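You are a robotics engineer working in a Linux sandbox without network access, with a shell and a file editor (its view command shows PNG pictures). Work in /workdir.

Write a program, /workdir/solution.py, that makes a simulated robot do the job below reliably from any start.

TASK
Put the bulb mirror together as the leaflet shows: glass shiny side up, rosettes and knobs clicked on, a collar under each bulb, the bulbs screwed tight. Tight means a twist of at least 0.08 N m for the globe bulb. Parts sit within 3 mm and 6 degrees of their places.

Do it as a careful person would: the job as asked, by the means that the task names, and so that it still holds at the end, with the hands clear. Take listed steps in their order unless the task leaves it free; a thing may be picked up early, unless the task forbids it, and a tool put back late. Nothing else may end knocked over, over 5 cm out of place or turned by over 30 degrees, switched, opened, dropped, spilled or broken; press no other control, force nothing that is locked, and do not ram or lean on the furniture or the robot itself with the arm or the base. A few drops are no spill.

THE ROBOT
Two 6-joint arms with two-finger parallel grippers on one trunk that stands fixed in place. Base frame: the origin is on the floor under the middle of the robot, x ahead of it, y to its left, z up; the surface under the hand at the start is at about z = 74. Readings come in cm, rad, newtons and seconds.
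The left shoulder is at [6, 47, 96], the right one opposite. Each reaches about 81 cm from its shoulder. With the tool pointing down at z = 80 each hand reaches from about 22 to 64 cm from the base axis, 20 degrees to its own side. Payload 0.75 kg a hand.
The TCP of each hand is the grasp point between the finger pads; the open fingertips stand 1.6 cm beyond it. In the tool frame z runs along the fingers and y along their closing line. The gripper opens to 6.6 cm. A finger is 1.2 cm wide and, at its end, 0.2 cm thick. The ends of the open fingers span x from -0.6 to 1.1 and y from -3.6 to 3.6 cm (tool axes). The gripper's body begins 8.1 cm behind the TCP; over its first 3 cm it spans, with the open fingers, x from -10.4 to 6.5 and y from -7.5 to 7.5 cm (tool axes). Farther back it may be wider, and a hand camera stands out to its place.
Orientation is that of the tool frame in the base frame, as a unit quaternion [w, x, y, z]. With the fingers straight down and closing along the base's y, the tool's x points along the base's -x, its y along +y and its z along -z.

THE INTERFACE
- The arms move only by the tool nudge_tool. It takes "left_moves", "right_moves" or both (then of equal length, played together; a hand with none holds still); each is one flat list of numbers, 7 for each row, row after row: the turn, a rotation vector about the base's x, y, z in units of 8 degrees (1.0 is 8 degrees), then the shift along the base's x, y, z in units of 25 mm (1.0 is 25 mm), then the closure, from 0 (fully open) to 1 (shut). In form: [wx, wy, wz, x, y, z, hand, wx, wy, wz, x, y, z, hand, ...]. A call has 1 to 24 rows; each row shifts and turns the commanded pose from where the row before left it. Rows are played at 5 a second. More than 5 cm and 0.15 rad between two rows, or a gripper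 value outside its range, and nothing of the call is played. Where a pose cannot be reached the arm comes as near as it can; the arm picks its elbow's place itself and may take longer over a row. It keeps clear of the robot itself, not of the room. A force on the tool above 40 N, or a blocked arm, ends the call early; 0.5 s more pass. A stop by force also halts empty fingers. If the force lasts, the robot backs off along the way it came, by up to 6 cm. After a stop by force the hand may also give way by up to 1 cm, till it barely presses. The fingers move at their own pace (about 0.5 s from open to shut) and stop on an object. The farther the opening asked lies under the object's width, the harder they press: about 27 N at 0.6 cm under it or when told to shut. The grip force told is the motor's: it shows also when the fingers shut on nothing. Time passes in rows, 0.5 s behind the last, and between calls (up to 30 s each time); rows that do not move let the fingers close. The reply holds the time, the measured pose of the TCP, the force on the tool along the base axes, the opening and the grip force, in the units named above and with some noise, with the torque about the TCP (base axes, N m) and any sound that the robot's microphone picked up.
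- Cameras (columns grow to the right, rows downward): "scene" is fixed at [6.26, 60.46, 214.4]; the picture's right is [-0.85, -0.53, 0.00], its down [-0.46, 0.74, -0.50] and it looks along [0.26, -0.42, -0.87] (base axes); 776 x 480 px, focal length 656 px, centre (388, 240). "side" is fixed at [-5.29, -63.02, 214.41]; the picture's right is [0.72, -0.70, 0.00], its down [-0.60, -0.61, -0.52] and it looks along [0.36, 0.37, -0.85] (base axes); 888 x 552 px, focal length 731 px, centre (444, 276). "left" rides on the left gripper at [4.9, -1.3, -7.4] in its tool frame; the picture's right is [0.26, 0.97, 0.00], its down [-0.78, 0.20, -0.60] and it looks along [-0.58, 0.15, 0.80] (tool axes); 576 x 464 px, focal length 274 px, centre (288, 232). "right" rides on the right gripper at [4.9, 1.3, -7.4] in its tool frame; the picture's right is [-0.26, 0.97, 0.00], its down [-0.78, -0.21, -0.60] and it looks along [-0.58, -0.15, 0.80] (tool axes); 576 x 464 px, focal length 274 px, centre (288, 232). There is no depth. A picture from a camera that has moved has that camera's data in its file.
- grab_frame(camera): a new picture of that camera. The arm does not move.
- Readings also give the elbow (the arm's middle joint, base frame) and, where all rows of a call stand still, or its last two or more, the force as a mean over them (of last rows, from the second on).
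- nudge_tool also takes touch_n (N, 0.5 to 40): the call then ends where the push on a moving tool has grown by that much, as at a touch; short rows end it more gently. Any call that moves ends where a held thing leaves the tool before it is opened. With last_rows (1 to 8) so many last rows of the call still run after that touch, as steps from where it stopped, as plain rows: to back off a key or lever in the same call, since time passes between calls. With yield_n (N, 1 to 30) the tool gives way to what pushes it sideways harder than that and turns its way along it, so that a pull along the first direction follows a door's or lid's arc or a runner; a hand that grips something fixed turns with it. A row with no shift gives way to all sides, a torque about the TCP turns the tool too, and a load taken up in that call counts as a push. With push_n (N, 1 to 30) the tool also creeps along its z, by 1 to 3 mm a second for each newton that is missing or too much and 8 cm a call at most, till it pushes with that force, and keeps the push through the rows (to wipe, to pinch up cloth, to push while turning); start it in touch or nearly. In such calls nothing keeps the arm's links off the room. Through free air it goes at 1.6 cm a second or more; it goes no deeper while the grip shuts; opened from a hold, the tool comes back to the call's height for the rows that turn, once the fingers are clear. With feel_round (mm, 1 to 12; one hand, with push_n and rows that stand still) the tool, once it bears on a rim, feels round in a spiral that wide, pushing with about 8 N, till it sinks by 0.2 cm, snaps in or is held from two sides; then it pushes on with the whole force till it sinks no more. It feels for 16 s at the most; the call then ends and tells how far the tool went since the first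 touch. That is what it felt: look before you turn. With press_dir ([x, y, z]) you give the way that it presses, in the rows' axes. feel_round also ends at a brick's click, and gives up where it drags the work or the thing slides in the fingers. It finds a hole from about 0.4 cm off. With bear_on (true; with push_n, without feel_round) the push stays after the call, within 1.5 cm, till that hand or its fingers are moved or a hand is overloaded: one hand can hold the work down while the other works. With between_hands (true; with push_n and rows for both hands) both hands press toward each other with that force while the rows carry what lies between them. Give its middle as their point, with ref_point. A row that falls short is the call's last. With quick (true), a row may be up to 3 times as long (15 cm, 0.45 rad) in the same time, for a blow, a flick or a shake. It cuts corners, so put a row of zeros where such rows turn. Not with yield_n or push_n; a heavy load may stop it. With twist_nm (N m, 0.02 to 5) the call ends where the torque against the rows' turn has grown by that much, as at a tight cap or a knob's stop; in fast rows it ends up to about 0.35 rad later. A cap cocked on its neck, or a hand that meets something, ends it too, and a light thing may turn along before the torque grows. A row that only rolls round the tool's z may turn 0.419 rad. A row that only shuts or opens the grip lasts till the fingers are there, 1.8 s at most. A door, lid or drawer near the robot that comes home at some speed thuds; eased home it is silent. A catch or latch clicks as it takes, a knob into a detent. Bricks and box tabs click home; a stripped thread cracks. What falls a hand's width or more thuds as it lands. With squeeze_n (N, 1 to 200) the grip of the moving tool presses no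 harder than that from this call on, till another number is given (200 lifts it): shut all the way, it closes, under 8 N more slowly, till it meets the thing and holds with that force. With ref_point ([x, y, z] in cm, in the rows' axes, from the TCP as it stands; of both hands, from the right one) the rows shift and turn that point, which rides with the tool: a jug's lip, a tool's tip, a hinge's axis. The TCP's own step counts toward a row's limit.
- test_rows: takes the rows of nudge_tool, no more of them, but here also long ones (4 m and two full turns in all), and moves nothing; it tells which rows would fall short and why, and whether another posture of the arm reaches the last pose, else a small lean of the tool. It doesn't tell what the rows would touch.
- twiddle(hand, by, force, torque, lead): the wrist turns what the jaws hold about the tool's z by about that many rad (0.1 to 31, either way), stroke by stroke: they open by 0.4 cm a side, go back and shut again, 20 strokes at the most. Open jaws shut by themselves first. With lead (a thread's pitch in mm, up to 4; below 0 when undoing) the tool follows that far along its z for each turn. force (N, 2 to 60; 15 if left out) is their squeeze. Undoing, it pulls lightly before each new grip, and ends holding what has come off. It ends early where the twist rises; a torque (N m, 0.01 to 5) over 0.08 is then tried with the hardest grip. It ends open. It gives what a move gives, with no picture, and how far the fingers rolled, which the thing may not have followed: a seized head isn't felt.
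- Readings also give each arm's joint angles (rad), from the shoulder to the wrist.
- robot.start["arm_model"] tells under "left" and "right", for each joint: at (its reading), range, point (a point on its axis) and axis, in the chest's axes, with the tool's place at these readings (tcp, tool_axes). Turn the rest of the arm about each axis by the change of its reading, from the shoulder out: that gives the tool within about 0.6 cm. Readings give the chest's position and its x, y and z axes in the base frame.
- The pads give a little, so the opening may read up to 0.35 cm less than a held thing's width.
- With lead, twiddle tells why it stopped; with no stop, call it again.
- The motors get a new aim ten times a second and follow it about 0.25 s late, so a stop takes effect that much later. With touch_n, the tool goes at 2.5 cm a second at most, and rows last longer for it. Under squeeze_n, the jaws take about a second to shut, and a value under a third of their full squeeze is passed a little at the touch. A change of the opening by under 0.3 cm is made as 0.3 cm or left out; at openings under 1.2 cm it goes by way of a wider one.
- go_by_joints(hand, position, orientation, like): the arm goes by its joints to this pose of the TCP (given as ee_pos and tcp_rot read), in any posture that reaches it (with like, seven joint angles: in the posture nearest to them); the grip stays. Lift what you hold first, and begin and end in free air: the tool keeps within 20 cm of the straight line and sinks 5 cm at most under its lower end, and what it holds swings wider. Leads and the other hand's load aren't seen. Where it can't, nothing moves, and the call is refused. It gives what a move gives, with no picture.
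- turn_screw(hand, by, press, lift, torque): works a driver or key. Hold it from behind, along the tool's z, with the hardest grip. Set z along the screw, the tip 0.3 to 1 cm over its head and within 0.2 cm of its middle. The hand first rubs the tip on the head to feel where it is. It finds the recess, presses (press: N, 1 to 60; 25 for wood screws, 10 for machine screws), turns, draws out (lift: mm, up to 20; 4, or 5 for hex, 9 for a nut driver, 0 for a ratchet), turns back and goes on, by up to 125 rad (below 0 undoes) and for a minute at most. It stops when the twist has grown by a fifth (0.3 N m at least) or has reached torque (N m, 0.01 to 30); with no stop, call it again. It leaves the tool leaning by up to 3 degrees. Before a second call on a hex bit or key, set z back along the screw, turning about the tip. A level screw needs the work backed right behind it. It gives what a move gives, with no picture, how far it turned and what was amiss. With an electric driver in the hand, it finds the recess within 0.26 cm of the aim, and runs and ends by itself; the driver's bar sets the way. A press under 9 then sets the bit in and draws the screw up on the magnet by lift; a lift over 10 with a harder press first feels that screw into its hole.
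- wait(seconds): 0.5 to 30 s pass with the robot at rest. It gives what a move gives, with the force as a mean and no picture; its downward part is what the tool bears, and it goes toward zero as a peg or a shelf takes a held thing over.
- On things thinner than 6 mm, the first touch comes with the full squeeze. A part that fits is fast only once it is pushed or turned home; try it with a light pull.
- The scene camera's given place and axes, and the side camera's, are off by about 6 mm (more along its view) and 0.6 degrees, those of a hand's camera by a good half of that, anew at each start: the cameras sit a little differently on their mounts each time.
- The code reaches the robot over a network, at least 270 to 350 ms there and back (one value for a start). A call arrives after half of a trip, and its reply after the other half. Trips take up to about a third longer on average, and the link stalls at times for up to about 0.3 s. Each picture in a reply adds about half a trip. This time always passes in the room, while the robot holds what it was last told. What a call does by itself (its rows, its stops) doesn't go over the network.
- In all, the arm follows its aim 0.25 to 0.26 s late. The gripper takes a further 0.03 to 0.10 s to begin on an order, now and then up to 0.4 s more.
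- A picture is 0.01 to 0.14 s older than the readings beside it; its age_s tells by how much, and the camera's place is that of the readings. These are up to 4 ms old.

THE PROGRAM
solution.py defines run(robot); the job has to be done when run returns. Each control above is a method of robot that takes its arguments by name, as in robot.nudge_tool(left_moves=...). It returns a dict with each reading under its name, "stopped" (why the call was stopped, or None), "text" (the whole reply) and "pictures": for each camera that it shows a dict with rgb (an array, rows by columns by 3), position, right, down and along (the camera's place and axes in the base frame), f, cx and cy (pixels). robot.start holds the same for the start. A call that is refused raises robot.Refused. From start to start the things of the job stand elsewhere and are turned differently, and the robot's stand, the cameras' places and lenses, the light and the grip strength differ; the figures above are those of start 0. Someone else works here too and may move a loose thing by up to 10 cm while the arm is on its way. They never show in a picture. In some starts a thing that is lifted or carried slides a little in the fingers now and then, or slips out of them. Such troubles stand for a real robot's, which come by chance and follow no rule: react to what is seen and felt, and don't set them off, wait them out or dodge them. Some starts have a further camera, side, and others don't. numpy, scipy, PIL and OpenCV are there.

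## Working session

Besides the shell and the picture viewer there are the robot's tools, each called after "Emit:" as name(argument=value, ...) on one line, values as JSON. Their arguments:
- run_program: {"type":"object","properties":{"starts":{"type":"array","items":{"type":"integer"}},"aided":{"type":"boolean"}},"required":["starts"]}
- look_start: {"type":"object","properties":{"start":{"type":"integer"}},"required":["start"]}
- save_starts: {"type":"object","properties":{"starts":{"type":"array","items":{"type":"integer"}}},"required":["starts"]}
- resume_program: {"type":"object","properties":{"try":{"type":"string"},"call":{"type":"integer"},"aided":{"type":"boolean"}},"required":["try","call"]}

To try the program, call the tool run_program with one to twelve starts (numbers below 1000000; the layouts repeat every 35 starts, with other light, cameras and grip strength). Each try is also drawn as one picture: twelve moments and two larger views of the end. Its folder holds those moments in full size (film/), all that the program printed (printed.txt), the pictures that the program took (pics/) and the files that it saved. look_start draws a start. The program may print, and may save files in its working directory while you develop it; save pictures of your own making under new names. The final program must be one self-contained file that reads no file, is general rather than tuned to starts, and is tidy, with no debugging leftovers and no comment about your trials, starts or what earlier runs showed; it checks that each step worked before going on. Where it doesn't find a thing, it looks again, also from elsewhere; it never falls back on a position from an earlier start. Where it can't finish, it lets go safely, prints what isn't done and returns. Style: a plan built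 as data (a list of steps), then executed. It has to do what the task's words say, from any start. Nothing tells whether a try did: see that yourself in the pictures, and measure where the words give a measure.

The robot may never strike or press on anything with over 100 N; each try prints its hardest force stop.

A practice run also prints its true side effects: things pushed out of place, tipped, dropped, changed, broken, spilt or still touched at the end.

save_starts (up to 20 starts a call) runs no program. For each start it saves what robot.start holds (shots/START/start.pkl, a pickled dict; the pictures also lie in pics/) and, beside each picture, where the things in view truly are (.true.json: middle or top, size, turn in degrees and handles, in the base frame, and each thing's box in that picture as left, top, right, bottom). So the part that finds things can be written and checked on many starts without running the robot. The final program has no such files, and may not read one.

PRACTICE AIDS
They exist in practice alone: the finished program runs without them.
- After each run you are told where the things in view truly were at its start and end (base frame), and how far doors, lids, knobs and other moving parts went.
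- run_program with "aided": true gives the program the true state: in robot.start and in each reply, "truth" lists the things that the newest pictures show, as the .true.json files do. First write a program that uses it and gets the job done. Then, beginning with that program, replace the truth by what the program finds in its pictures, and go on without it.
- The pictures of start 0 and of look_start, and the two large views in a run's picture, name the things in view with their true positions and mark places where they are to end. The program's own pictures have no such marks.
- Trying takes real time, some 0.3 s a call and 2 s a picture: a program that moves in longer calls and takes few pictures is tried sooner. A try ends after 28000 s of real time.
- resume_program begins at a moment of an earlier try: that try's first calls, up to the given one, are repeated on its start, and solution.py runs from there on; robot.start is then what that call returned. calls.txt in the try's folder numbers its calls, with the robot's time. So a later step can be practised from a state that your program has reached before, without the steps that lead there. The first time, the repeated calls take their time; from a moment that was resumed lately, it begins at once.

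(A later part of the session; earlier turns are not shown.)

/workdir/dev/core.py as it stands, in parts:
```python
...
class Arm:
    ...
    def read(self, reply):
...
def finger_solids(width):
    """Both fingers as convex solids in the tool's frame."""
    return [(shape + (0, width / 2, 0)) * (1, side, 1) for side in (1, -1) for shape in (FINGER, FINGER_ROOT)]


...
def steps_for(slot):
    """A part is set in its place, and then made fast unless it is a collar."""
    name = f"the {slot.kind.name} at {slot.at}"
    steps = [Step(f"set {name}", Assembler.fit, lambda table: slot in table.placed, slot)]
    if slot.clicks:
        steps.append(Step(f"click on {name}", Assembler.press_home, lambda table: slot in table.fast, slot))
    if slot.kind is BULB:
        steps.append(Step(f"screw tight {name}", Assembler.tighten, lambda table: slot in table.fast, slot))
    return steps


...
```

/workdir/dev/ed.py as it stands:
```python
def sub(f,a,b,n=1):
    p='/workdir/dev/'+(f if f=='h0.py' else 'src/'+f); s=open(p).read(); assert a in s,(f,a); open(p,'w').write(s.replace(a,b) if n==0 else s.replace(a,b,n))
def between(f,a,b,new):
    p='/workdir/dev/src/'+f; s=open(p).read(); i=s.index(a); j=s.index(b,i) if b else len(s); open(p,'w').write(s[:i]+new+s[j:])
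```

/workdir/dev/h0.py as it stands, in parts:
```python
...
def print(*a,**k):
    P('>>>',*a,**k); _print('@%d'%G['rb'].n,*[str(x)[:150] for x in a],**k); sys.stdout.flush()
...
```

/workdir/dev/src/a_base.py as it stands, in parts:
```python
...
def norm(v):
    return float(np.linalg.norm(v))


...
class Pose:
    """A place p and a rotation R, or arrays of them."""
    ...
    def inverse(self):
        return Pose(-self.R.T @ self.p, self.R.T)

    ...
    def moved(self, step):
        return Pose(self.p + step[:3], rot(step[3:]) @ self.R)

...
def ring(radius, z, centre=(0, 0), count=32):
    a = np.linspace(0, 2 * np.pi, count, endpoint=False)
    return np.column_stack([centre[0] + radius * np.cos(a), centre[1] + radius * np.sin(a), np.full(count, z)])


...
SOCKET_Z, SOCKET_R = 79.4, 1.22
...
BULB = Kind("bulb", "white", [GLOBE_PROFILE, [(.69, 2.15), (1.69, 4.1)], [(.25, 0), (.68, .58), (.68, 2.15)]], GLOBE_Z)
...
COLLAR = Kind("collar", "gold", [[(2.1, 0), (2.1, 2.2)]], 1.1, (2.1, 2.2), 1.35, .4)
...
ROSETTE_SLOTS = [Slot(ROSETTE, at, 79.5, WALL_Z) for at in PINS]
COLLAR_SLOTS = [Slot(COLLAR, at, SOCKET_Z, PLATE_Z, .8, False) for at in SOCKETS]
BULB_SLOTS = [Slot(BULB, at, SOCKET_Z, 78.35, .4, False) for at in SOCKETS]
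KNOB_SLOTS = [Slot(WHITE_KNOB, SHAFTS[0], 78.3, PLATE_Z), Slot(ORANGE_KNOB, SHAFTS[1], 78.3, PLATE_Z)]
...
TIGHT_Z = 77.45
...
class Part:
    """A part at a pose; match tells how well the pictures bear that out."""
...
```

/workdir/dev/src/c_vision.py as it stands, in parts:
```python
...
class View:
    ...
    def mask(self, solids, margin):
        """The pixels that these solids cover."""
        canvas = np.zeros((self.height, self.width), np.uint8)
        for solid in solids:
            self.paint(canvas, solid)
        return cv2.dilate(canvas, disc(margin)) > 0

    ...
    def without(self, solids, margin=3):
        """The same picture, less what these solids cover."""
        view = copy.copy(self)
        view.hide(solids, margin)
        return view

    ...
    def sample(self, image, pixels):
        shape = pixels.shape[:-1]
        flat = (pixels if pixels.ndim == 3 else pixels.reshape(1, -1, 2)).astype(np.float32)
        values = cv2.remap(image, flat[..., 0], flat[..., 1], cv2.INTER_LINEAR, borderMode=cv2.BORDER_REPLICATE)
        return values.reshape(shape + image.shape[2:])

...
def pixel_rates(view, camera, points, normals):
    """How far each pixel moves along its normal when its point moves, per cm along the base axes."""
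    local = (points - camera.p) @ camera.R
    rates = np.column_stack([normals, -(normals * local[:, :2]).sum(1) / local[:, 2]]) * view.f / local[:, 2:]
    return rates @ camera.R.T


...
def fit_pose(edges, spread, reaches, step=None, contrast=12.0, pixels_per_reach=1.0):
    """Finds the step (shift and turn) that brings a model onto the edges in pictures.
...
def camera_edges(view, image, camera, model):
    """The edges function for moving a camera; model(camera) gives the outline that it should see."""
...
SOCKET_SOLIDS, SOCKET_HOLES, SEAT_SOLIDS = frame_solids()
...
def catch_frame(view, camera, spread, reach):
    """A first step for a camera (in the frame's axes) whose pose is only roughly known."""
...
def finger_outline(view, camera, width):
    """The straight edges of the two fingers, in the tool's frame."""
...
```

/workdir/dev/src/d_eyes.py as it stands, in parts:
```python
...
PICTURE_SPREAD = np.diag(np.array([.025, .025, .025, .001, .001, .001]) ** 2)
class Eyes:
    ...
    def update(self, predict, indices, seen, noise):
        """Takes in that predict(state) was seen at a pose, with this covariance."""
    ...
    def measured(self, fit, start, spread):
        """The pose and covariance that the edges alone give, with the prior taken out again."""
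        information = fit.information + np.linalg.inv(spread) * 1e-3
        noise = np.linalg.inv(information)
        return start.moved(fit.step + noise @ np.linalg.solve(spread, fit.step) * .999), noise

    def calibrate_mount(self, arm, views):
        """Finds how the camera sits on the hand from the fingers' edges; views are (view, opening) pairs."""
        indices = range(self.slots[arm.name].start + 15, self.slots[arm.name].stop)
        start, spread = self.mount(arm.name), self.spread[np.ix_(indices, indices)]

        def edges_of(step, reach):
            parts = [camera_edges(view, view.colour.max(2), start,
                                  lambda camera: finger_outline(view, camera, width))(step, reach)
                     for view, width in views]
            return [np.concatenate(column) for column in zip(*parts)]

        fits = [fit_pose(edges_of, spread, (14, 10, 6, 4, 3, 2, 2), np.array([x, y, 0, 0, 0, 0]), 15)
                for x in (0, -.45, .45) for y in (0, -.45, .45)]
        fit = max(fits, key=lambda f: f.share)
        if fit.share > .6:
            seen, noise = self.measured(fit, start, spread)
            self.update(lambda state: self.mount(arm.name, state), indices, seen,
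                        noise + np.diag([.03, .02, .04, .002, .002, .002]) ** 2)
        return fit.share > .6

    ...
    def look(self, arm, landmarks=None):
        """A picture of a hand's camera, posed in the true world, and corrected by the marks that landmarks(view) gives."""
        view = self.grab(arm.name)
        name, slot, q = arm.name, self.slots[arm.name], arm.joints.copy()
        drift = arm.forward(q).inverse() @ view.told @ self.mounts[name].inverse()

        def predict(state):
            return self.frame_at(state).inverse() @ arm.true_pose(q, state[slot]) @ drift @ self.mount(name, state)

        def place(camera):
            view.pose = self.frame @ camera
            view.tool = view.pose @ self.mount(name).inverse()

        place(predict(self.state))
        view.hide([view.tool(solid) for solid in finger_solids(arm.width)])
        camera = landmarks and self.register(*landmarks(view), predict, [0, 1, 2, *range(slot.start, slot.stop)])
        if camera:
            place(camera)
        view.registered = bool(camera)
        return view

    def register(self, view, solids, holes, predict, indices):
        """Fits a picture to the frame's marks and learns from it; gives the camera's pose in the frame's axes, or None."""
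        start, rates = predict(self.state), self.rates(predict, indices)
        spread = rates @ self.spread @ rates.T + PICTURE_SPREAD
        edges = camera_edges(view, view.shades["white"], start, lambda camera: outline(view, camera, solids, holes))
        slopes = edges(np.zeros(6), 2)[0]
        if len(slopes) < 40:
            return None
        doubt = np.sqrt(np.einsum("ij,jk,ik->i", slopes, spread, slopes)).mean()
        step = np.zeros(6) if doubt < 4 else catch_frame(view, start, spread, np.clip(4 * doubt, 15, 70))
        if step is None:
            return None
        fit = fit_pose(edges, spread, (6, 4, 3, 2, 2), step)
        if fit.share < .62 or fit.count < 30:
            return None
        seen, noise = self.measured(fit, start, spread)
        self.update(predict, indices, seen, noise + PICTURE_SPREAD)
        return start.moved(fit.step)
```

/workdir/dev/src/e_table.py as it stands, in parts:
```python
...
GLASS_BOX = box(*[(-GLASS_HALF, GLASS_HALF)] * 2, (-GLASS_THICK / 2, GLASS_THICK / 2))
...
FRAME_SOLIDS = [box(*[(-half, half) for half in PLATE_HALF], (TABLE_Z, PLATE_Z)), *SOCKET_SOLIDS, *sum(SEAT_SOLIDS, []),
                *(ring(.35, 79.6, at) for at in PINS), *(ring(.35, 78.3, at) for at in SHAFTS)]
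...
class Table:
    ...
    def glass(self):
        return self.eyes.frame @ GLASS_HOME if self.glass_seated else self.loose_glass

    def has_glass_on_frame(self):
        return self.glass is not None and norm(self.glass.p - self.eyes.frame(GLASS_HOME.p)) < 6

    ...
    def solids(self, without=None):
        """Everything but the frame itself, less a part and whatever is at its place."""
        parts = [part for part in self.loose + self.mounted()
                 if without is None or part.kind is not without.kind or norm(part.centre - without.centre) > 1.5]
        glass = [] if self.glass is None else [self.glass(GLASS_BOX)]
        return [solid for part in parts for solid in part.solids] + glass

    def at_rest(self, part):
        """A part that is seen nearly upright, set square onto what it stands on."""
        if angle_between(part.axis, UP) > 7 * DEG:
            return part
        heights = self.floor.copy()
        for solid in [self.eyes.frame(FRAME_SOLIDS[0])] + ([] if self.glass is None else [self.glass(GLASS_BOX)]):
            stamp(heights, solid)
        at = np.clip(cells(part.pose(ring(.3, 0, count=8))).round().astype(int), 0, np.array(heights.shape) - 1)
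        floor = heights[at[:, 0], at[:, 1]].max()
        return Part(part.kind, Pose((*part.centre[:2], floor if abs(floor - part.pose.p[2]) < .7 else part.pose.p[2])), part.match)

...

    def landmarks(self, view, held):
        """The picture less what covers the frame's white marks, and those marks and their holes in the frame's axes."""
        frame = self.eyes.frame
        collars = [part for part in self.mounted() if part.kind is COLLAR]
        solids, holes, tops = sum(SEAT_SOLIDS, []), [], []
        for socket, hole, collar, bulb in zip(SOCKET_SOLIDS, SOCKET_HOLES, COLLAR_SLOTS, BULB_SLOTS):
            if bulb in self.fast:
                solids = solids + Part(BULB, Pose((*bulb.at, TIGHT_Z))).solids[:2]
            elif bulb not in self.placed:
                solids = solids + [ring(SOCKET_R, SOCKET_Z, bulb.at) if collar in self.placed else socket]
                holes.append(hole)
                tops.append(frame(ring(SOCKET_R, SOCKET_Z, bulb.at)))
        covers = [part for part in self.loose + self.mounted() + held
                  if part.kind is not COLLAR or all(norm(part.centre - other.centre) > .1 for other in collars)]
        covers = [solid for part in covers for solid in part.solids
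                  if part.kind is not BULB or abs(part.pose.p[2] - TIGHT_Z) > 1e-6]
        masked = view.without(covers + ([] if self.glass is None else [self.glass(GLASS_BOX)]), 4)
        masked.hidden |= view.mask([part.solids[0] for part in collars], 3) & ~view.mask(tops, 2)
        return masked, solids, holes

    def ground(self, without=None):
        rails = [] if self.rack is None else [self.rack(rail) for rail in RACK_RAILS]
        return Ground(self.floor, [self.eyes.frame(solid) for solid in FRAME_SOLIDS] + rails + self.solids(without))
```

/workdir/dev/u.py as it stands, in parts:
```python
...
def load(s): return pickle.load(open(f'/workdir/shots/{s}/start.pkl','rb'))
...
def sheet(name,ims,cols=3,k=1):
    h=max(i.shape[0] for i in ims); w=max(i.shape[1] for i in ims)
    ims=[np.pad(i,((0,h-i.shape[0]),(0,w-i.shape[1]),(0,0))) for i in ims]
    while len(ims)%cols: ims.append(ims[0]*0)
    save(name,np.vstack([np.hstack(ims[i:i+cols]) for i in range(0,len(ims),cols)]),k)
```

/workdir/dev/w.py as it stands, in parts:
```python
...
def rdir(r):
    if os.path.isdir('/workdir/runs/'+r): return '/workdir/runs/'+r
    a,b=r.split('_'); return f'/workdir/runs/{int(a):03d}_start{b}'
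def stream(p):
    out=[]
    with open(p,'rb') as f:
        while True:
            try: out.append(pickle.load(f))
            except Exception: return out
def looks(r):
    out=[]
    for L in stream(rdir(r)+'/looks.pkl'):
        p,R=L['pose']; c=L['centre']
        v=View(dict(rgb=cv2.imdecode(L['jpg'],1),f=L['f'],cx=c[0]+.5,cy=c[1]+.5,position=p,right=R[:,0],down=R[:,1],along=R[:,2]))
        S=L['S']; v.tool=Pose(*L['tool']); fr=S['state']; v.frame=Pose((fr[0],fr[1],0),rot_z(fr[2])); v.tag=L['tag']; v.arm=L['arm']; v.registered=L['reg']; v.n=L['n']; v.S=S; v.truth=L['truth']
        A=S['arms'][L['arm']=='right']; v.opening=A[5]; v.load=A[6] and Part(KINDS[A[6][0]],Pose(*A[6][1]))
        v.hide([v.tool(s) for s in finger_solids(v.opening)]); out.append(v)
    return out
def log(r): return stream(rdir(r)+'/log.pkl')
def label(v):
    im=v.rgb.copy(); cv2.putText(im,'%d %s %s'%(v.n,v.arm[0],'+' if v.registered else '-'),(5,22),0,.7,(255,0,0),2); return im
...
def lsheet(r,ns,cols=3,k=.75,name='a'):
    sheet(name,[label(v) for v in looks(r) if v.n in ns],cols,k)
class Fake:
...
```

```bash
cd /workdir; cat dev/src/c_vision.py
```

```text
# ---------------------------------------------------------------- pictures and outlines

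FINGER = np.array([(.83, 0, 1.6), (-.14, 0, 1.6), (.83, .2, 1.6), (-.14, .2, 1.6), (1.68, 2.0, -2.5),
                   (1.9, .4, -3.7), (-2.5, .67, -5.0), (-2.5, 2.0, -5.0)])
FINGER_ROOT = box((-2.6, 3.0), (.4, 3.3), (-4.0, -6.6))


def finger_solids(width):
    """Both fingers as convex solids in the tool's frame."""
    return [(shape + (0, width / 2, 0)) * (1, side, 1) for side in (1, -1) for shape in (FINGER, FINGER_ROOT)]


def disc(radius):
    reach = np.arange(-int(radius + .01), int(radius + .01) + 1)
    return (np.hypot(*np.meshgrid(reach, reach)) < radius + .3).astype(np.uint8)


class View:
    """A picture, with the pose of the camera that took it (x right, y down, z along)."""

    def __init__(self, picture):
        self.rgb = np.asarray(picture["rgb"])
        self.height, self.width = self.rgb.shape[:2]
        self.f, self.centre = picture["f"], np.array([picture["cx"], picture["cy"]]) - .5
        axes = np.column_stack([picture["right"], picture["down"], picture["along"]])
        self.told = Pose(picture["position"], Rotation.from_matrix(axes).as_matrix())
        self.pose = self.told
        self.tool = None
        self.hidden = np.zeros((self.height, self.width), bool)
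        self.colour = cv2.GaussianBlur(self.rgb.astype(np.float32), (0, 0), .7)
        self.white = self.colour.min(2)
        red, green, blue = cv2.split(self.colour)
        yellow, warm = (green - blue) / (green + blue + 12), (red - green) / (red + green + 12)
        redness = warm / np.maximum(yellow, .05)
        gleam = ramp(green, 215, 245) * ramp(yellow, .03, .07)
        self.rich = 400 * np.maximum(yellow, .5 * gleam - .1)
        self.shades = {"white": self.white * ramp(yellow, .16, .06) * ramp(warm, .16, .06),
                       "gold": 160 * np.maximum(ramp(yellow, .17, .36), gleam) * ramp(redness, .62, .42),
                       "orange": 160 * ramp(yellow, .16, .32) * ramp(redness, .24, .36),
                       "wood": 160 * ramp(yellow, .04, .1) * ramp(warm, .03, .08),
                       "brown": 160 * ramp(warm, .06, .18) * ramp(redness, .45, .65)}

    def project(self, points, pose=None):
        """Pixels and depths of points."""
        pose = pose or self.pose
        local = (np.asarray(points) - pose.p) @ pose.R
        return local[..., :2] / np.maximum(local[..., 2:], .3) * self.f + self.centre, local[..., 2]

    def ray(self, pixel):
        return unit(self.pose.R @ np.append((np.asarray(pixel) - self.centre) / self.f, 1))

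    def on_level(self, pixel, z):
        ray = self.ray(pixel)
        return self.pose.p + ray * (z - self.pose.p[2]) / min(ray[2], -1e-3)

    def paint(self, canvas, points, value=1, pose=None):
        pixels, depth = self.project(points, pose)
        if depth.max() > 1:
            hull = cv2.convexHull(np.clip(pixels, -4000, 4000).astype(np.float32))
            cv2.fillConvexPoly(canvas, (hull * 8).round().astype(np.int32), value, shift=3)

    def mask(self, solids, margin):
        """The pixels that these solids cover."""
        canvas = np.zeros((self.height, self.width), np.uint8)
        for solid in solids:
            self.paint(canvas, solid)
        return cv2.dilate(canvas, disc(margin)) > 0

    def hide(self, solids, margin=4):
        """Marks what these solids cover as not to be used."""
        self.hidden = self.hidden | self.mask(solids, margin)

    def without(self, solids, margin=3):
        """The same picture, less what these solids cover."""
        view = copy.copy(self)
        view.hide(solids, margin)
        return view

    def usable(self, pixels, border=3):
        inside = np.all((pixels > border) & (pixels < np.array([self.width, self.height]) - 1 - border), axis=-1)
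        at = np.where(inside[..., None], pixels, 0).round().astype(int)
        return inside & ~self.hidden[at[..., 1], at[..., 0]]

    def sample(self, image, pixels):
        shape = pixels.shape[:-1]
        flat = (pixels if pixels.ndim == 3 else pixels.reshape(1, -1, 2)).astype(np.float32)
        values = cv2.remap(image, flat[..., 0], flat[..., 1], cv2.INTER_LINEAR, borderMode=cv2.BORDER_REPLICATE)
        return values.reshape(shape + image.shape[2:])

    def from_above(self, image, z, xs, ys):
        """The picture spread over a level grid: rows follow xs and columns ys."""
        grid = np.stack([*np.meshgrid(xs, ys, indexing="ij"), np.full((len(xs), len(ys)), z)], -1)
        pixels, depth = self.project(grid)
        return self.sample(image, pixels), self.usable(pixels) & (depth > 1)


def outline(view, camera, solids, holes=(), step=3.0):
    """Points along the outline of a union of convex solids and of holes: place, pixel and normal to the dark side."""
    hulls = []
    for index, solid in enumerate([*solids, *holes]):
        pixels, depth = view.project(solid, camera)
        if depth.min() > 2 and np.all(pixels.max(0) > 0) and np.all(pixels.min(0) < (view.width, view.height)):
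            order = cv2.convexHull(pixels.astype(np.float32), returnPoints=False)[:, 0]
            corners = pixels[order]
            sides = np.roll(corners, -1, 0) - corners
            lengths = np.linalg.norm(sides, axis=1) + 1e-6
            normals = np.column_stack([sides[:, 1], -sides[:, 0]]) / lengths[:, None]
            hulls.append((index >= len(solids), solid[order], depth[order], corners, lengths, normals))
    found = [np.zeros((0, 7))]
    for hull in hulls:
        is_hole, points, depth, corners, lengths, normals = hull
        marks = np.concatenate([[0], np.cumsum(lengths)])
        along = np.arange(min(step, marks[-1]) / 2, marks[-1], min(step, marks[-1] / 12))
        i = np.searchsorted(marks, along) - 1
        j, share = (i + 1) % len(points), (along - marks[i]) / lengths[i]
        pixels = corners[i] + (corners[j] - corners[i]) * share[:, None]
        share = share * depth[i] / (share * depth[i] + (1 - share) * depth[j])
        keep = view.usable(pixels)
        for other in hulls:
            near = np.all(other[3].min(0) < corners.max(0) + 2) and np.all(other[3].max(0) > corners.min(0) - 2)
            if near and other is not hull and not is_hole and not other[0]:
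                keep &= ((pixels + 2 * normals[i]) @ other[5].T - (other[3] * other[5]).sum(1)).max(1) > 0
        found.append(np.column_stack([points[i] + (points[j] - points[i]) * share[:, None], pixels,
                                      normals[i] * (-1 if is_hole else 1)])[keep])
    found = np.vstack(found)
    return found[:, :3], found[:, 3:5], found[:, 5:]


def find_edges(view, image, pixels, normals, reach, cap=None):
    """How far along each normal the image falls most steeply, and by how much; cap limits it above its outer end."""
    steps = np.arange(-reach - 1.5, reach + 1.51, .5)
    profile = view.sample(image, pixels[:, None] + normals[:, None] * steps[:, None])
    if cap:
        profile = np.minimum(profile, profile[:, -1:] + cap)
    fall, steps = profile[:, :-4] - profile[:, 4:], steps[2:-2]
    if fall.ndim == 3:
        fall = np.linalg.norm(fall, axis=2)
    best = (fall * np.exp(-.5 * (steps / reach) ** 2)).argmax(1).clip(1, len(steps) - 2)
    a, b, c = (fall[np.arange(len(best)), best + k] for k in (-1, 0, 1))
    return steps[best] + .5 * np.clip((a - c) / (2 * (a - 2 * b + c) - 1e-6), -1, 1), b


def pixel_rates(view, camera, points, normals):
    """How far each pixel moves along its normal when its point moves, per cm along the base axes."""
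    local = (points - camera.p) @ camera.R
    rates = np.column_stack([normals, -(normals * local[:, :2]).sum(1) / local[:, 2]]) * view.f / local[:, 2:]
    return rates @ camera.R.T


@dataclass
class Fit:
    step: np.ndarray
    information: np.ndarray
    share: float
    count: int


def fit_pose(edges, spread, reaches, step=None, contrast=12.0, pixels_per_reach=1.0):
    """Finds the step (shift and turn) that brings a model onto the edges in pictures.

    edges(step, reach) gives, for points on the model's outline, their rates of moving with the step,
    how far off the edge lies, its strength and perhaps how much it counts in the share of edges that are found.
    spread is the covariance of the step beforehand.
    """
    step = np.zeros(len(spread)) if step is None else step
    prior = np.linalg.inv(spread)
    for reach in reaches:
        rates, offsets, strength, *counts = edges(step, reach)
        strong = strength > contrast
        if strong.sum() < 8:
            return Fit(step, np.zeros_like(prior), 0.0, 0)
        rates, offsets = rates[strong], offsets[strong]
        change, scale = np.zeros(len(step)), max(.45, reach * pixels_per_reach / 5)
        for width in (3 * scale, 2 * scale, scale, scale, scale):
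            weights = 1 / (1 + ((offsets - rates @ change) / width) ** 2) / (1.5 * scale) ** 2
            information = rates.T @ (rates * weights[:, None])
            change = np.linalg.solve(information + prior, rates.T @ (weights * offsets) - prior @ step)
        step = step + change
    good, counts = abs(offsets - rates @ change) < 1.0, counts[0] if counts else np.ones(len(strong))
    return Fit(step, information, counts[strong][good].sum() / counts.sum(), int(good.sum()))


def camera_edges(view, image, camera, model):
    """The edges function for moving a camera; model(camera) gives the outline that it should see."""
    def edges(step, reach):
        moved = camera.moved(step)
        points, pixels, normals = model(moved)
        if not len(points):
            return np.zeros((0, 6)), np.zeros(0), np.zeros(0)
        rates = -pixel_rates(view, moved, points, normals)
        return np.hstack([rates, np.cross(points - moved.p, rates)]), *find_edges(view, image, pixels, normals, reach)
    return edges


def frame_solids():
    """The frame's white sockets, their holes and its seats, in the frame's own axes."""
    sockets = [lathe([(SOCKET_R, PLATE_Z), (SOCKET_R, SOCKET_Z)], at) for at in SOCKETS]
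    holes = [ring(.7, SOCKET_Z - .14, at) for at in SOCKETS]
    whole, wall = (7.3, 10.52), (9.64, 10.52)
    blocks = [box(whole, whole, (PLATE_Z, SEAT_Z)), box(wall, whole, (SEAT_Z, WALL_Z)), box(whole, wall, (SEAT_Z, WALL_Z))]
    seats = [[block * (a, b, 1) + (GLASS_U, 0, 0) for block in blocks] for a, b in CORNERS]
    return sockets, holes, seats


SOCKET_SOLIDS, SOCKET_HOLES, SEAT_SOLIDS = frame_solids()
FRAME_MARKS = [[socket] for socket in SOCKET_SOLIDS] + SEAT_SOLIDS


def band_pass(image, fine, coarse):
    return cv2.GaussianBlur(image, (0, 0), fine) - cv2.GaussianBlur(image, (0, 0), coarse)


def find_frame(view):
    """The likeliest x, y and turn of the frame in a picture, best first, by its pattern of sockets and seats."""
    cell = .3
    xs, ys = np.arange(10, 90, cell), np.arange(-55, 55, cell)
    top, seen = view.from_above(view.white, SEAT_Z, xs, ys)
    spots = cv2.morphologyEx(top, cv2.MORPH_TOPHAT, disc(2.7 / cell))
    spots = (ramp(spots, 15, 70) * seen).astype(np.float32)
    us, vs = np.arange(-16, 16, cell), np.arange(-20, 20, cell)
    grid = np.stack(np.meshgrid(us, vs, indexing="ij"), -1)
    found = []
    for turn in np.arange(-20, 21, 2) * DEG:
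        local = grid @ rot_z(turn)[:2, :2]
        u, v = local[..., 0], abs(local[..., 1])
        marks = (abs(abs(u - GLASS_U) - 8.9) < 1.7) & (abs(v - 8.9) < 1.7)
        for at in SOCKETS[::2]:
            marks |= np.hypot(u - at[0], v - at[1]) < 1.4
        plate = (abs(u) < PLATE_HALF[0] - 1) & (v < PLATE_HALF[1] - 1)
        pattern = cv2.GaussianBlur(((marks - .2) * plate).astype(np.float32), (0, 0), 1.5)
        scores = cv2.matchTemplate(spots, pattern, cv2.TM_CCORR)
        peaks = np.argwhere(scores >= cv2.dilate(scores, np.ones((25, 25))))
        found += [(scores[i, j], np.array([xs[i] - us[0], ys[j] - vs[0], turn])) for i, j in peaks]
    places = []
    for _, place in sorted(found, key=lambda entry: -entry[0]):
        if len(places) < 3 and all(norm(place[:2] - other[:2]) > 4 for other in places):
            places.append(place)
    return places


def catch_frame(view, camera, spread, reach):
    """A first step for a camera (in the frame's axes) whose pose is only roughly known."""
    shades = band_pass(view.white, 1.5, 7) * ~view.hidden
    margin = int(reach) + 40
    shades = np.pad(shades, margin)
    points, choices = [], []
    for solids in FRAME_MARKS:
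        point = np.vstack(solids).mean(0)
        pixel, depth = view.project(point, camera)
        if depth < 5 or not view.usable(pixel):
            continue
        canvas = np.zeros((view.height, view.width), np.float32)
        for solid in solids:
            view.paint(canvas, solid, 1.0, camera)
        x, y = pixel.round().astype(int) + margin
        half = int(min(38, 4 * view.f / depth))
        pattern = band_pass(np.pad(canvas, margin)[y - half:y + half + 1, x - half:x + half + 1], 1.5, 7)
        span = half + int(reach)
        scores = cv2.matchTemplate(shades[y - span:y + span + 1, x - span:x + span + 1], pattern, cv2.TM_CCOEFF_NORMED)
        peaks = np.argwhere((scores >= cv2.dilate(scores, np.ones((9, 9)))) & (scores > .4))
        peaks = sorted(peaks, key=lambda at: -scores[tuple(at)])[:6]
        if peaks:
            points.append(point)
            choices.append(pixel + np.array(peaks)[:, ::-1] - int(reach))
    if len(points) < 3:
        return None
    points, prior = np.array(points), np.linalg.inv(spread)

    def solve(pairs, step):
        at, wanted = points[[i for i, _ in pairs]], np.array([pixel for _, pixel in pairs])
        for _ in range(2):
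            moved = camera.moved(step)
            both, normals = np.repeat(at, 2, 0), np.tile(np.eye(2), (len(at), 1))
            rates = -pixel_rates(view, moved, both, normals)
            rates = np.hstack([rates, np.cross(both - moved.p, rates)]) / 1.5
            miss = (wanted - view.project(at, moved)[0]).ravel() / 1.5
            step = step + np.linalg.solve(rates.T @ rates + prior, rates.T @ miss - prior @ step)
        return step

    def agreeing(step, within):
        pixels = view.project(points, camera.moved(step))[0]
        nearest = [options[np.linalg.norm(options - pixel, axis=1).argmin()] for options, pixel in zip(choices, pixels)]
        return [(i, nearest[i]) for i in range(len(points)) if norm(nearest[i] - pixels[i]) < within]

    best = (0.0, None)
    for i, j in itertools.combinations(range(len(points)), 2):
        if norm(points[i] - points[j]) < 15:
            continue
        for a, b in itertools.product(choices[i][:2], choices[j][:2]):
            step = solve([(i, a), (j, b)], np.zeros(6))
            for within in (9, 5):
                pairs = agreeing(step, within)
                step = solve(pairs, step) if pairs else step
            score = len(agreeing(step, 3.5)) - .05 * step @ prior @ step
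            if score > best[0]:
                best = (score, step)
    return best[1] if best[0] > 2.4 else None


def finger_outline(view, camera, width):
    """The straight edges of the two fingers, in the tool's frame."""
    points, normals = [], []
    for side in (1, -1):
        corners = (FINGER + (0, width / 2, 0)) * (1, side, 1)
        for a, b, count in ((1, 6, 30), (0, 1, 8), (4, 2, 20)):
            along = corners[a] + (corners[b] - corners[a]) * np.linspace(.15, .85, count)[:, None]
            ends = view.project(along[[0, -1]], camera)[0]
            way = unit(ends[1] - ends[0]) * side
            points.append(along)
            normals.append(np.tile([way[1], -way[0]], (count, 1)))
    points = np.vstack(points)
    return points, view.project(points, camera)[0], np.vstack(normals)
```

```bash
cd /workdir/dev; cat vv.py | head -40; cat > q21.py <<'E'
from w import *
for r in ('30_47','30_48','30_50'):
    V=looks(r); s={}
    for v in V: s.setdefault(v.tag,[]).append('-+'[v.registered])
    print(r,' | '.join(k.replace('the ','').replace(' at ','').replace('screw tight','T').replace('set ','')[:18]+' '+''.join(x)[:12] for k,x in s.items() if 'bulb' in k or 'knob' in k or 'collar' in k))
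V=looks('30_50'); print([v.n for v in V if 400<v.n<560])
sheet('a',[label(v) for v in V if v.n in (413,415,487,489,491,496,499,548)] ,3,.75)
E
python3 q21.py
```

```text
from u import *
from core import *
np.set_printoptions(precision=2,suppress=True,linewidth=170)
def views(run):
    out=[]
    for tag,name,rgb,f,c,p,R,tp,tR,fr,reg,w,others in pickle.load(open(f'/workdir/runs/{run}/views.pkl','rb')):
        v=View(dict(rgb=rgb,f=f,cx=c[0]+.5,cy=c[1]+.5,position=p,right=R[:,0],down=R[:,1],along=R[:,2]))
        v.tool=Pose(tp,tR); v.frame=Pose((fr[0],fr[1],0),rot_z(fr[2])); v.tag=tag; v.arm=name; v.registered=reg; v.opening=w; v.others=others
        out.append(v)
    return out
def crop(v,at,half,lines=(),size=400,gain=1,pts=()):
    c,d=v.project(np.asarray(at,float)); h=half*v.f/d; k=size/(2*h)
    M=np.array([[k,0,size/2-k*c[0]],[0,k,size/2-k*c[1]]])
    im=cv2.warpAffine(v.rgb,M,(size,size),flags=cv2.INTER_CUBIC)
    if gain!=1: im=(255*(im/255.)**(1/gain)).astype(np.uint8)
    for L in lines:
        p=v.project(L)[0]*k+M[:,2]
        cv2.polylines(im,[(p*8).round().astype(np.int32)],True,(0,255,0),1,cv2.LINE_AA,3)
    for P in pts:
        for p in v.project(np.reshape(P,(-1,3)))[0]*k+M[:,2]: cv2.circle(im,tuple((p*8).round().astype(int)),8,(255,0,0),-1,cv2.LINE_AA,3)
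    return im
def tri(pairs):
    A=np.zeros((3,3)); b=np.zeros(3)
    for v,px in pairs:
        r=v.ray(px); M=np.eye(3)-np.outer(r,r); A+=M; b+=M@v.pose.p
    return np.linalg.solve(A,b)bash:  7098 Killed                     python3 q21.py
```

```bash
cd /workdir/dev; free -m | head -2; python3 - <<'E'
import re
s=open('w.py').read()
s=s.replace("def looks(r):\n    out=[]\n    for L in stream(rdir(r)+'/looks.pkl'):\n","def raw_looks(r):\n    with open(rdir(r)+'/looks.pkl','rb') as f:\n        while True:\n            try: yield pickle.load(f)\n            except Exception: return\ndef looks(r,keep=None):\n    return list(ilooks(r,keep))\ndef ilooks(r,keep=None):\n    for L in raw_looks(r):\n        if keep is not None and not (keep(L) if callable(keep) else L['n'] in keep): continue\n")
s=s.replace("for s in finger_solids(v.opening)]); out.append(v)\n    return out","for s in finger_solids(v.opening)]); yield v")
s=s.replace("for v in looks(r) if v.n in ns],cols,k)","for v in ilooks(r,ns)],cols,k)")
open('w.py','w').write(s)
E
cat > q21.py <<'E'
from w import *
for r in ('30_47','30_48','30_50'):
    s={}
    for L in raw_looks(r): s.setdefault(L['tag'],[]).append('-+'[L['reg']])
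    print(r,' | '.join(k.replace('the ','').replace(' at ','').replace('screw tight','T').replace('set ','').replace('.0','').replace(' 14.8)','L').replace(' -14.8)','R')[:18]+' '+''.join(x)[-7:] for k,x in s.items() if 'bulb' in k or 'knob' in k or 'collar' in k))
print([L['n'] for L in raw_looks('30_50') if 400<L['n']<560])
lsheet('30_50',(415,417,486,488,495,498,549,551,555),3,.75)
E
python3 q21.py
```

```text
               total        used        free      shared  buff/cache   available
Mem:            3984         240        3842          13          50        3743
30_47 collar(11,L -++++++ | collar(11,R +-+++ | collar(2.5,L -++++++ | collar(2.5,R +++++ | collar(-6,L -++++-+ | collar(-6,R --+-+ | check collars ++++ | bulb(11,L ++++++- | T bulb(11,L -+ | bulb(11,R --++- | T bulb(11,R -- | bulb(2.5,L +++++++ | T bulb(2.5,L ++ | bulb(2.5,R --+++ | T bulb(2.5,R ++ | bulb(-6,L ------- | T bulb(-6,L ++ | bulb(-6,R -+--+++ | T bulb(-6,R ++ | white knob(-12, 4. -------
30_48 collar(11,L ------- | collar(11,R ----- | collar(2.5,L +++++++ | collar(2.5,R --+++ | collar(-6,L --+++ | collar(-6,R ----+ | check collars ++++ | bulb(11,L +++---- | T bulb(11,L -- | bulb(11,R ----- | T bulb(11,R -- | bulb(2.5,L ----- | T bulb(2.5,L -- | bulb(2.5,R ----+ | T bulb(2.5,R ++ | bulb(-6,L ----++- | T bulb(-6,L ++ | bulb(-6,R ----+++ | T bulb(-6,R ++ | white knob(-12, 4. --+++ | click on white kno - | orange knob(-12, - --++
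30_50 collar(11,L -++++-+ | collar(11,R --++- | collar(2.5,L -++++++ | collar(2.5,R --+++ | collar(-6,L -+++--+ | collar(-6,R --+-+ | check collars ++++ | bulb(11,L +++---- | T bulb(11,L -- | bulb(11,R ----- | T bulb(11,R --++++- | bulb(2.5,L +++---+ | T bulb(2.5,L ++ | bulb(2.5,R --+++ | T bulb(2.5,R ++ | bulb(-6,L +++---+ | T bulb(-6,L ++ | bulb(-6,R -+--+++ | T bulb(-6,R ++ | white knob(-12, 4. --+++ | click on white kno - | orange knob(-12, - ----- | click on orange kn -
[401, 409, 414, 416, 418, 424, 426, 477, 480, 485, 487, 489, 496, 498, 550, 558]
```

```bash
cd /workdir/dev; python3 -c "
from w import *
lsheet('30_50',(416,418,424,426,487,489,496,498,550),3,.75)"
```

```text
(no output)
```

View /workdir/v/a.png

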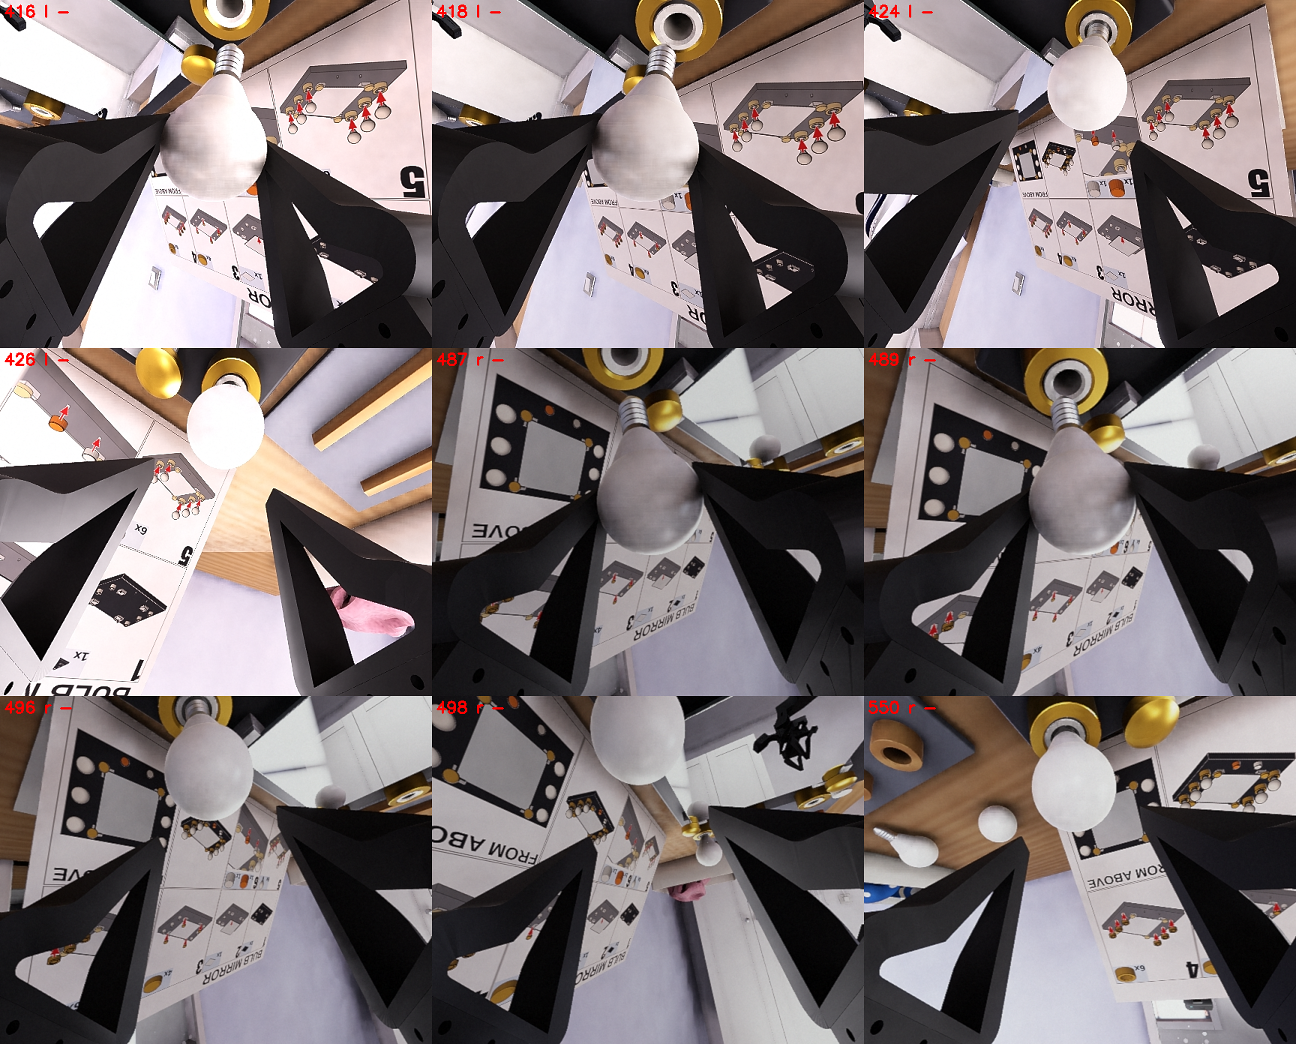

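```bash
cd /workdir/dev; cp -r src src_bak2; cat > p40.py <<'E'
from ed import *
between('e_table.py','    def landmarks(self, view, held):','    def ground(self','''    def landmarks(self, view, held):
        """The frame's white and golden marks, each with the picture less what covers them."""
        frame, mounted = self.eyes.frame, dict(zip(self.placed, self.mounted()))
        white, holes, tops = sum(SEAT_SOLIDS, []), [], []
        for socket, hole, collar, bulb in zip(SOCKET_SOLIDS, SOCKET_HOLES, COLLAR_SLOTS, BULB_SLOTS):
            if bulb in self.fast:
                white = white + Part(BULB, Pose((*bulb.at, TIGHT_Z))).solids[:2]
            elif bulb not in self.placed:
                white = white + [ring(SOCKET_R, SOCKET_Z, bulb.at) if collar in self.placed else socket]
                holes.append(hole)
                tops.append(frame(ring(SOCKET_R, SOCKET_Z, bulb.at)))

        def solids_in(slots):
            return [solid for slot in slots if slot in mounted for solid in mounted[slot].solids]

        covers = [solid for part in self.loose + held for solid in part.solids] + [self.glass(GLASS_BOX) for _ in [0] if self.glass]
        view = view.without(covers + solids_in(slot for slot in mounted if slot.kind is not COLLAR and slot not in self.fast), 4)
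        whites = view.without(solids_in(ROSETTE_SLOTS + KNOB_SLOTS), 4)
        whites.hidden |= view.mask(solids_in(COLLAR_SLOTS), 3) & ~view.mask(tops, 2)
        gold = solids_in(COLLAR_SLOTS + [slot for slot in ROSETTE_SLOTS if slot in self.fast])
        return [Marks(whites, "white", white, holes),
                Marks(view.without(solids_in(BULB_SLOTS), 4), "gold", [frame.inverse()(solid) for solid in gold])]

''')
sub('e_table.py','''        covers = [solid for part in self.loose + held for solid in part.solids] + [self.glass(GLASS_BOX) for _ in [0] if self.glass]
        view = view.without(covers + solids_in(slot for slot in mounted if slot.kind is not COLLAR and slot not in self.fast), 4)
''','''        unsure = solids_in(slot for slot in mounted if slot.kind is not COLLAR and slot not in self.fast)
        view = view.without([solid for part in self.loose + held for solid in part.solids] + self.glass_solids() + unsure, 4)
''')
sub('e_table.py','''        glass = [] if self.glass is None else [self.glass(GLASS_BOX)]
        return [solid for part in parts for solid in part.solids] + glass
''','''        return [solid for part in parts for solid in part.solids] + self.glass_solids()
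''')
sub('e_table.py','''    def has_glass_on_frame(self):''','''    def glass_solids(self):
        return [] if self.glass is None else [self.glass(GLASS_BOX)]

    def has_glass_on_frame(self):''')
sub('e_table.py','''[self.eyes.frame(FRAME_SOLIDS[0])] + ([] if self.glass is None else [self.glass(GLASS_BOX)]):''','''[self.eyes.frame(FRAME_SOLIDS[0])] + self.glass_solids():''')
sub('c_vision.py','''def frame_solids():''','''@dataclass
class Marks:
    """Solids and holes in the frame's axes that stand out in one shade of a picture."""
    view: View
    shade: str
    solids: list
    holes: list = ()

    def outline(self, camera):
        return outline(self.view, camera, self.solids, self.holes)

    def edges(self, camera):
        return camera_edges(self.view, self.view.shades[self.shade], camera, self.outline)


def joined(functions):
    """One edges function out of several."""
    return lambda step, reach: [np.concatenate(column) for column in zip(*(edges(step, reach) for edges in functions))]


def slide_marks(marks, camera, spread):
    """Tries a camera along the three ways in which it is least sure; gives the best step and how fine that is in pixels."""
    outlines = [[column[::2] for column in some.outline(camera)] for some in marks]
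    points = np.repeat(np.vstack([points for points, _, _ in outlines]), 2, 0)
    rates = -pixel_rates(marks[0].view, camera, points, np.tile(np.eye(2), (len(points) // 2, 1)))
    rates, root = np.hstack([rates, np.cross(points - camera.p, rates)]), np.linalg.cholesky(spread)
    _, sizes, ways = np.linalg.svd(rates @ root / np.sqrt(len(points) / 2), full_matrices=False)
    pitch = max(1.5, sizes[0] / 4)
    grids = [np.arange(-count, count + 1) * pitch / size for size in sizes[:3] for count in [int(3.5 * size / pitch)]]
    amounts = np.stack(np.meshgrid(*grids), -1).reshape(-1, 3)
    amounts = amounts[np.linalg.norm(amounts, axis=1) < 3.6]
    steps = amounts @ ways[:3] @ root.T
    shifts, scores = (steps @ rates.T).reshape(len(steps), -1, 2), -.01 * len(points) / 2 * (amounts ** 2).sum(1)
    for some, (_, pixels, normals) in zip(marks, outlines):
        at, shifts = pixels + shifts[:, :len(pixels)], shifts[:, len(pixels):]
        if len(pixels):
            image = cv2.GaussianBlur(some.view.shades[some.shade], (0, 0), pitch / 2)
            inner, outer = (some.view.sample(image, at + normals * out * pitch) for out in (-1, 1))
            scores += np.clip((inner - outer) / 50, -.5, 1).sum(1)
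    return steps[scores.argmax()], pitch


def frame_solids():''')
sub('d_eyes.py','''        camera = landmarks and self.register(*landmarks(view), predict,''','''        camera = landmarks and self.register(landmarks(view), predict,''')
sub('d_eyes.py','''        def edges_of(step, reach):
            parts = [camera_edges(view, view.colour.max(2), start,
                                  lambda camera: finger_outline(view, camera, width))(step, reach)
                     for view, width in views]
            return [np.concatenate(column) for column in zip(*parts)]

        fits = [fit_pose(edges_of, spread,''','''        edges = joined([camera_edges(view, view.colour.max(2), start, partial(finger_outline, view, width)) for view, width in views])
        fits = [fit_pose(edges, spread,''')
sub('d_eyes.py','''self.spread[np.ix_(indices, indices)]

        edges''','''self.spread[np.ix_(indices, indices)]
        edges''')
sub('c_vision.py','def finger_outline(view, camera, width):','def finger_outline(view, width, camera):')
s=open('src/d_eyes.py').read(); i=s.index('    def register(')
open('src/d_eyes.py','w').write(s[:i]+'''    def register(self, marks, predict, indices):
        """Fits a picture to the frame's marks and learns from it; gives the camera's pose in the frame's axes, or None."""
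        start, rates = predict(self.state), self.rates(predict, indices)
        spread = rates @ self.spread @ rates.T + PICTURE_SPREAD
        edges = joined([some.edges(start) for some in marks])
        slopes = edges(np.zeros(6), 2)[0]
        if len(slopes) < 40:
            return None
        doubt = np.sqrt(np.einsum("ij,jk,ik->i", slopes, spread, slopes)).mean()
        step, pitch = slide_marks(marks, start, spread)
        fits = [fit_pose(edges, spread, (2 * pitch, pitch + 2, 4, 3, 2, 2), step)]
        if doubt > 6 and (step := catch_frame(marks[0].view, start, spread, np.clip(4 * doubt, 15, 70))) is not None:
            fits.append(fit_pose(edges, spread, (6, 4, 3, 2, 2), step))
        fit = max(fits, key=lambda fit: fit.share * fit.count)
        if fit.share < .6 or fit.count < 28 + 3 * doubt:
            return None
        seen, noise = self.measured(fit, start, spread)
        self.update(predict, indices, seen, noise + PICTURE_SPREAD)
        return start.moved(fit.step)
''')
E
PYTHONPATH=. python3 p40.py; sed -n 1,30p src/a_base.py; grep -n "finger_outline\|landmarks" src/*.py
```

```text
"""Assembles the bulb mirror: glass, rosettes, collars, bulbs and knobs, in the leaflet's order.

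Lengths are in cm and angles in rad unless a name says otherwise. Both arms and all cameras are
calibrated against the mirror's frame, whose shape is known, and every later picture of the frame
refines that calibration.
"""
import copy
import itertools
from collections import Counter
from contextlib import suppress
from dataclasses import dataclass
from functools import cache, partial

import cv2
import numpy as np
from scipy.spatial.transform import Rotation

cv2.setNumThreads(1)
DEG = np.pi / 180
UP = np.array([0.0, 0.0, 1.0])


class Trouble(Exception):
    """A step did not work out; the message says how."""


# ---------------------------------------------------------------- geometry

def norm(v):
    return float(np.linalg.norm(v))
src/c_vision.py:343:def finger_outline(view, width, camera):
src/d_eyes.py:71:        edges = joined([camera_edges(view, view.colour.max(2), start, partial(finger_outline, view, width)) for view, width in views])
src/d_eyes.py:84:    def look(self, arm, landmarks=None):
src/d_eyes.py:85:        """A picture of a hand's camera, posed in the true world, and corrected by the marks that landmarks(view) gives."""
src/d_eyes.py:99:        camera = landmarks and self.register(landmarks(view), predict, [0, 1, 2, *range(slot.start, slot.stop)])
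src/e_table.py:163:    def landmarks(self, view, held):
src/g_hands.py:45:        return self.eyes.look(arm, lambda view: self.table.landmarks(view, [arm.load.seen_from(view.tool)] if arm.load else []))
```

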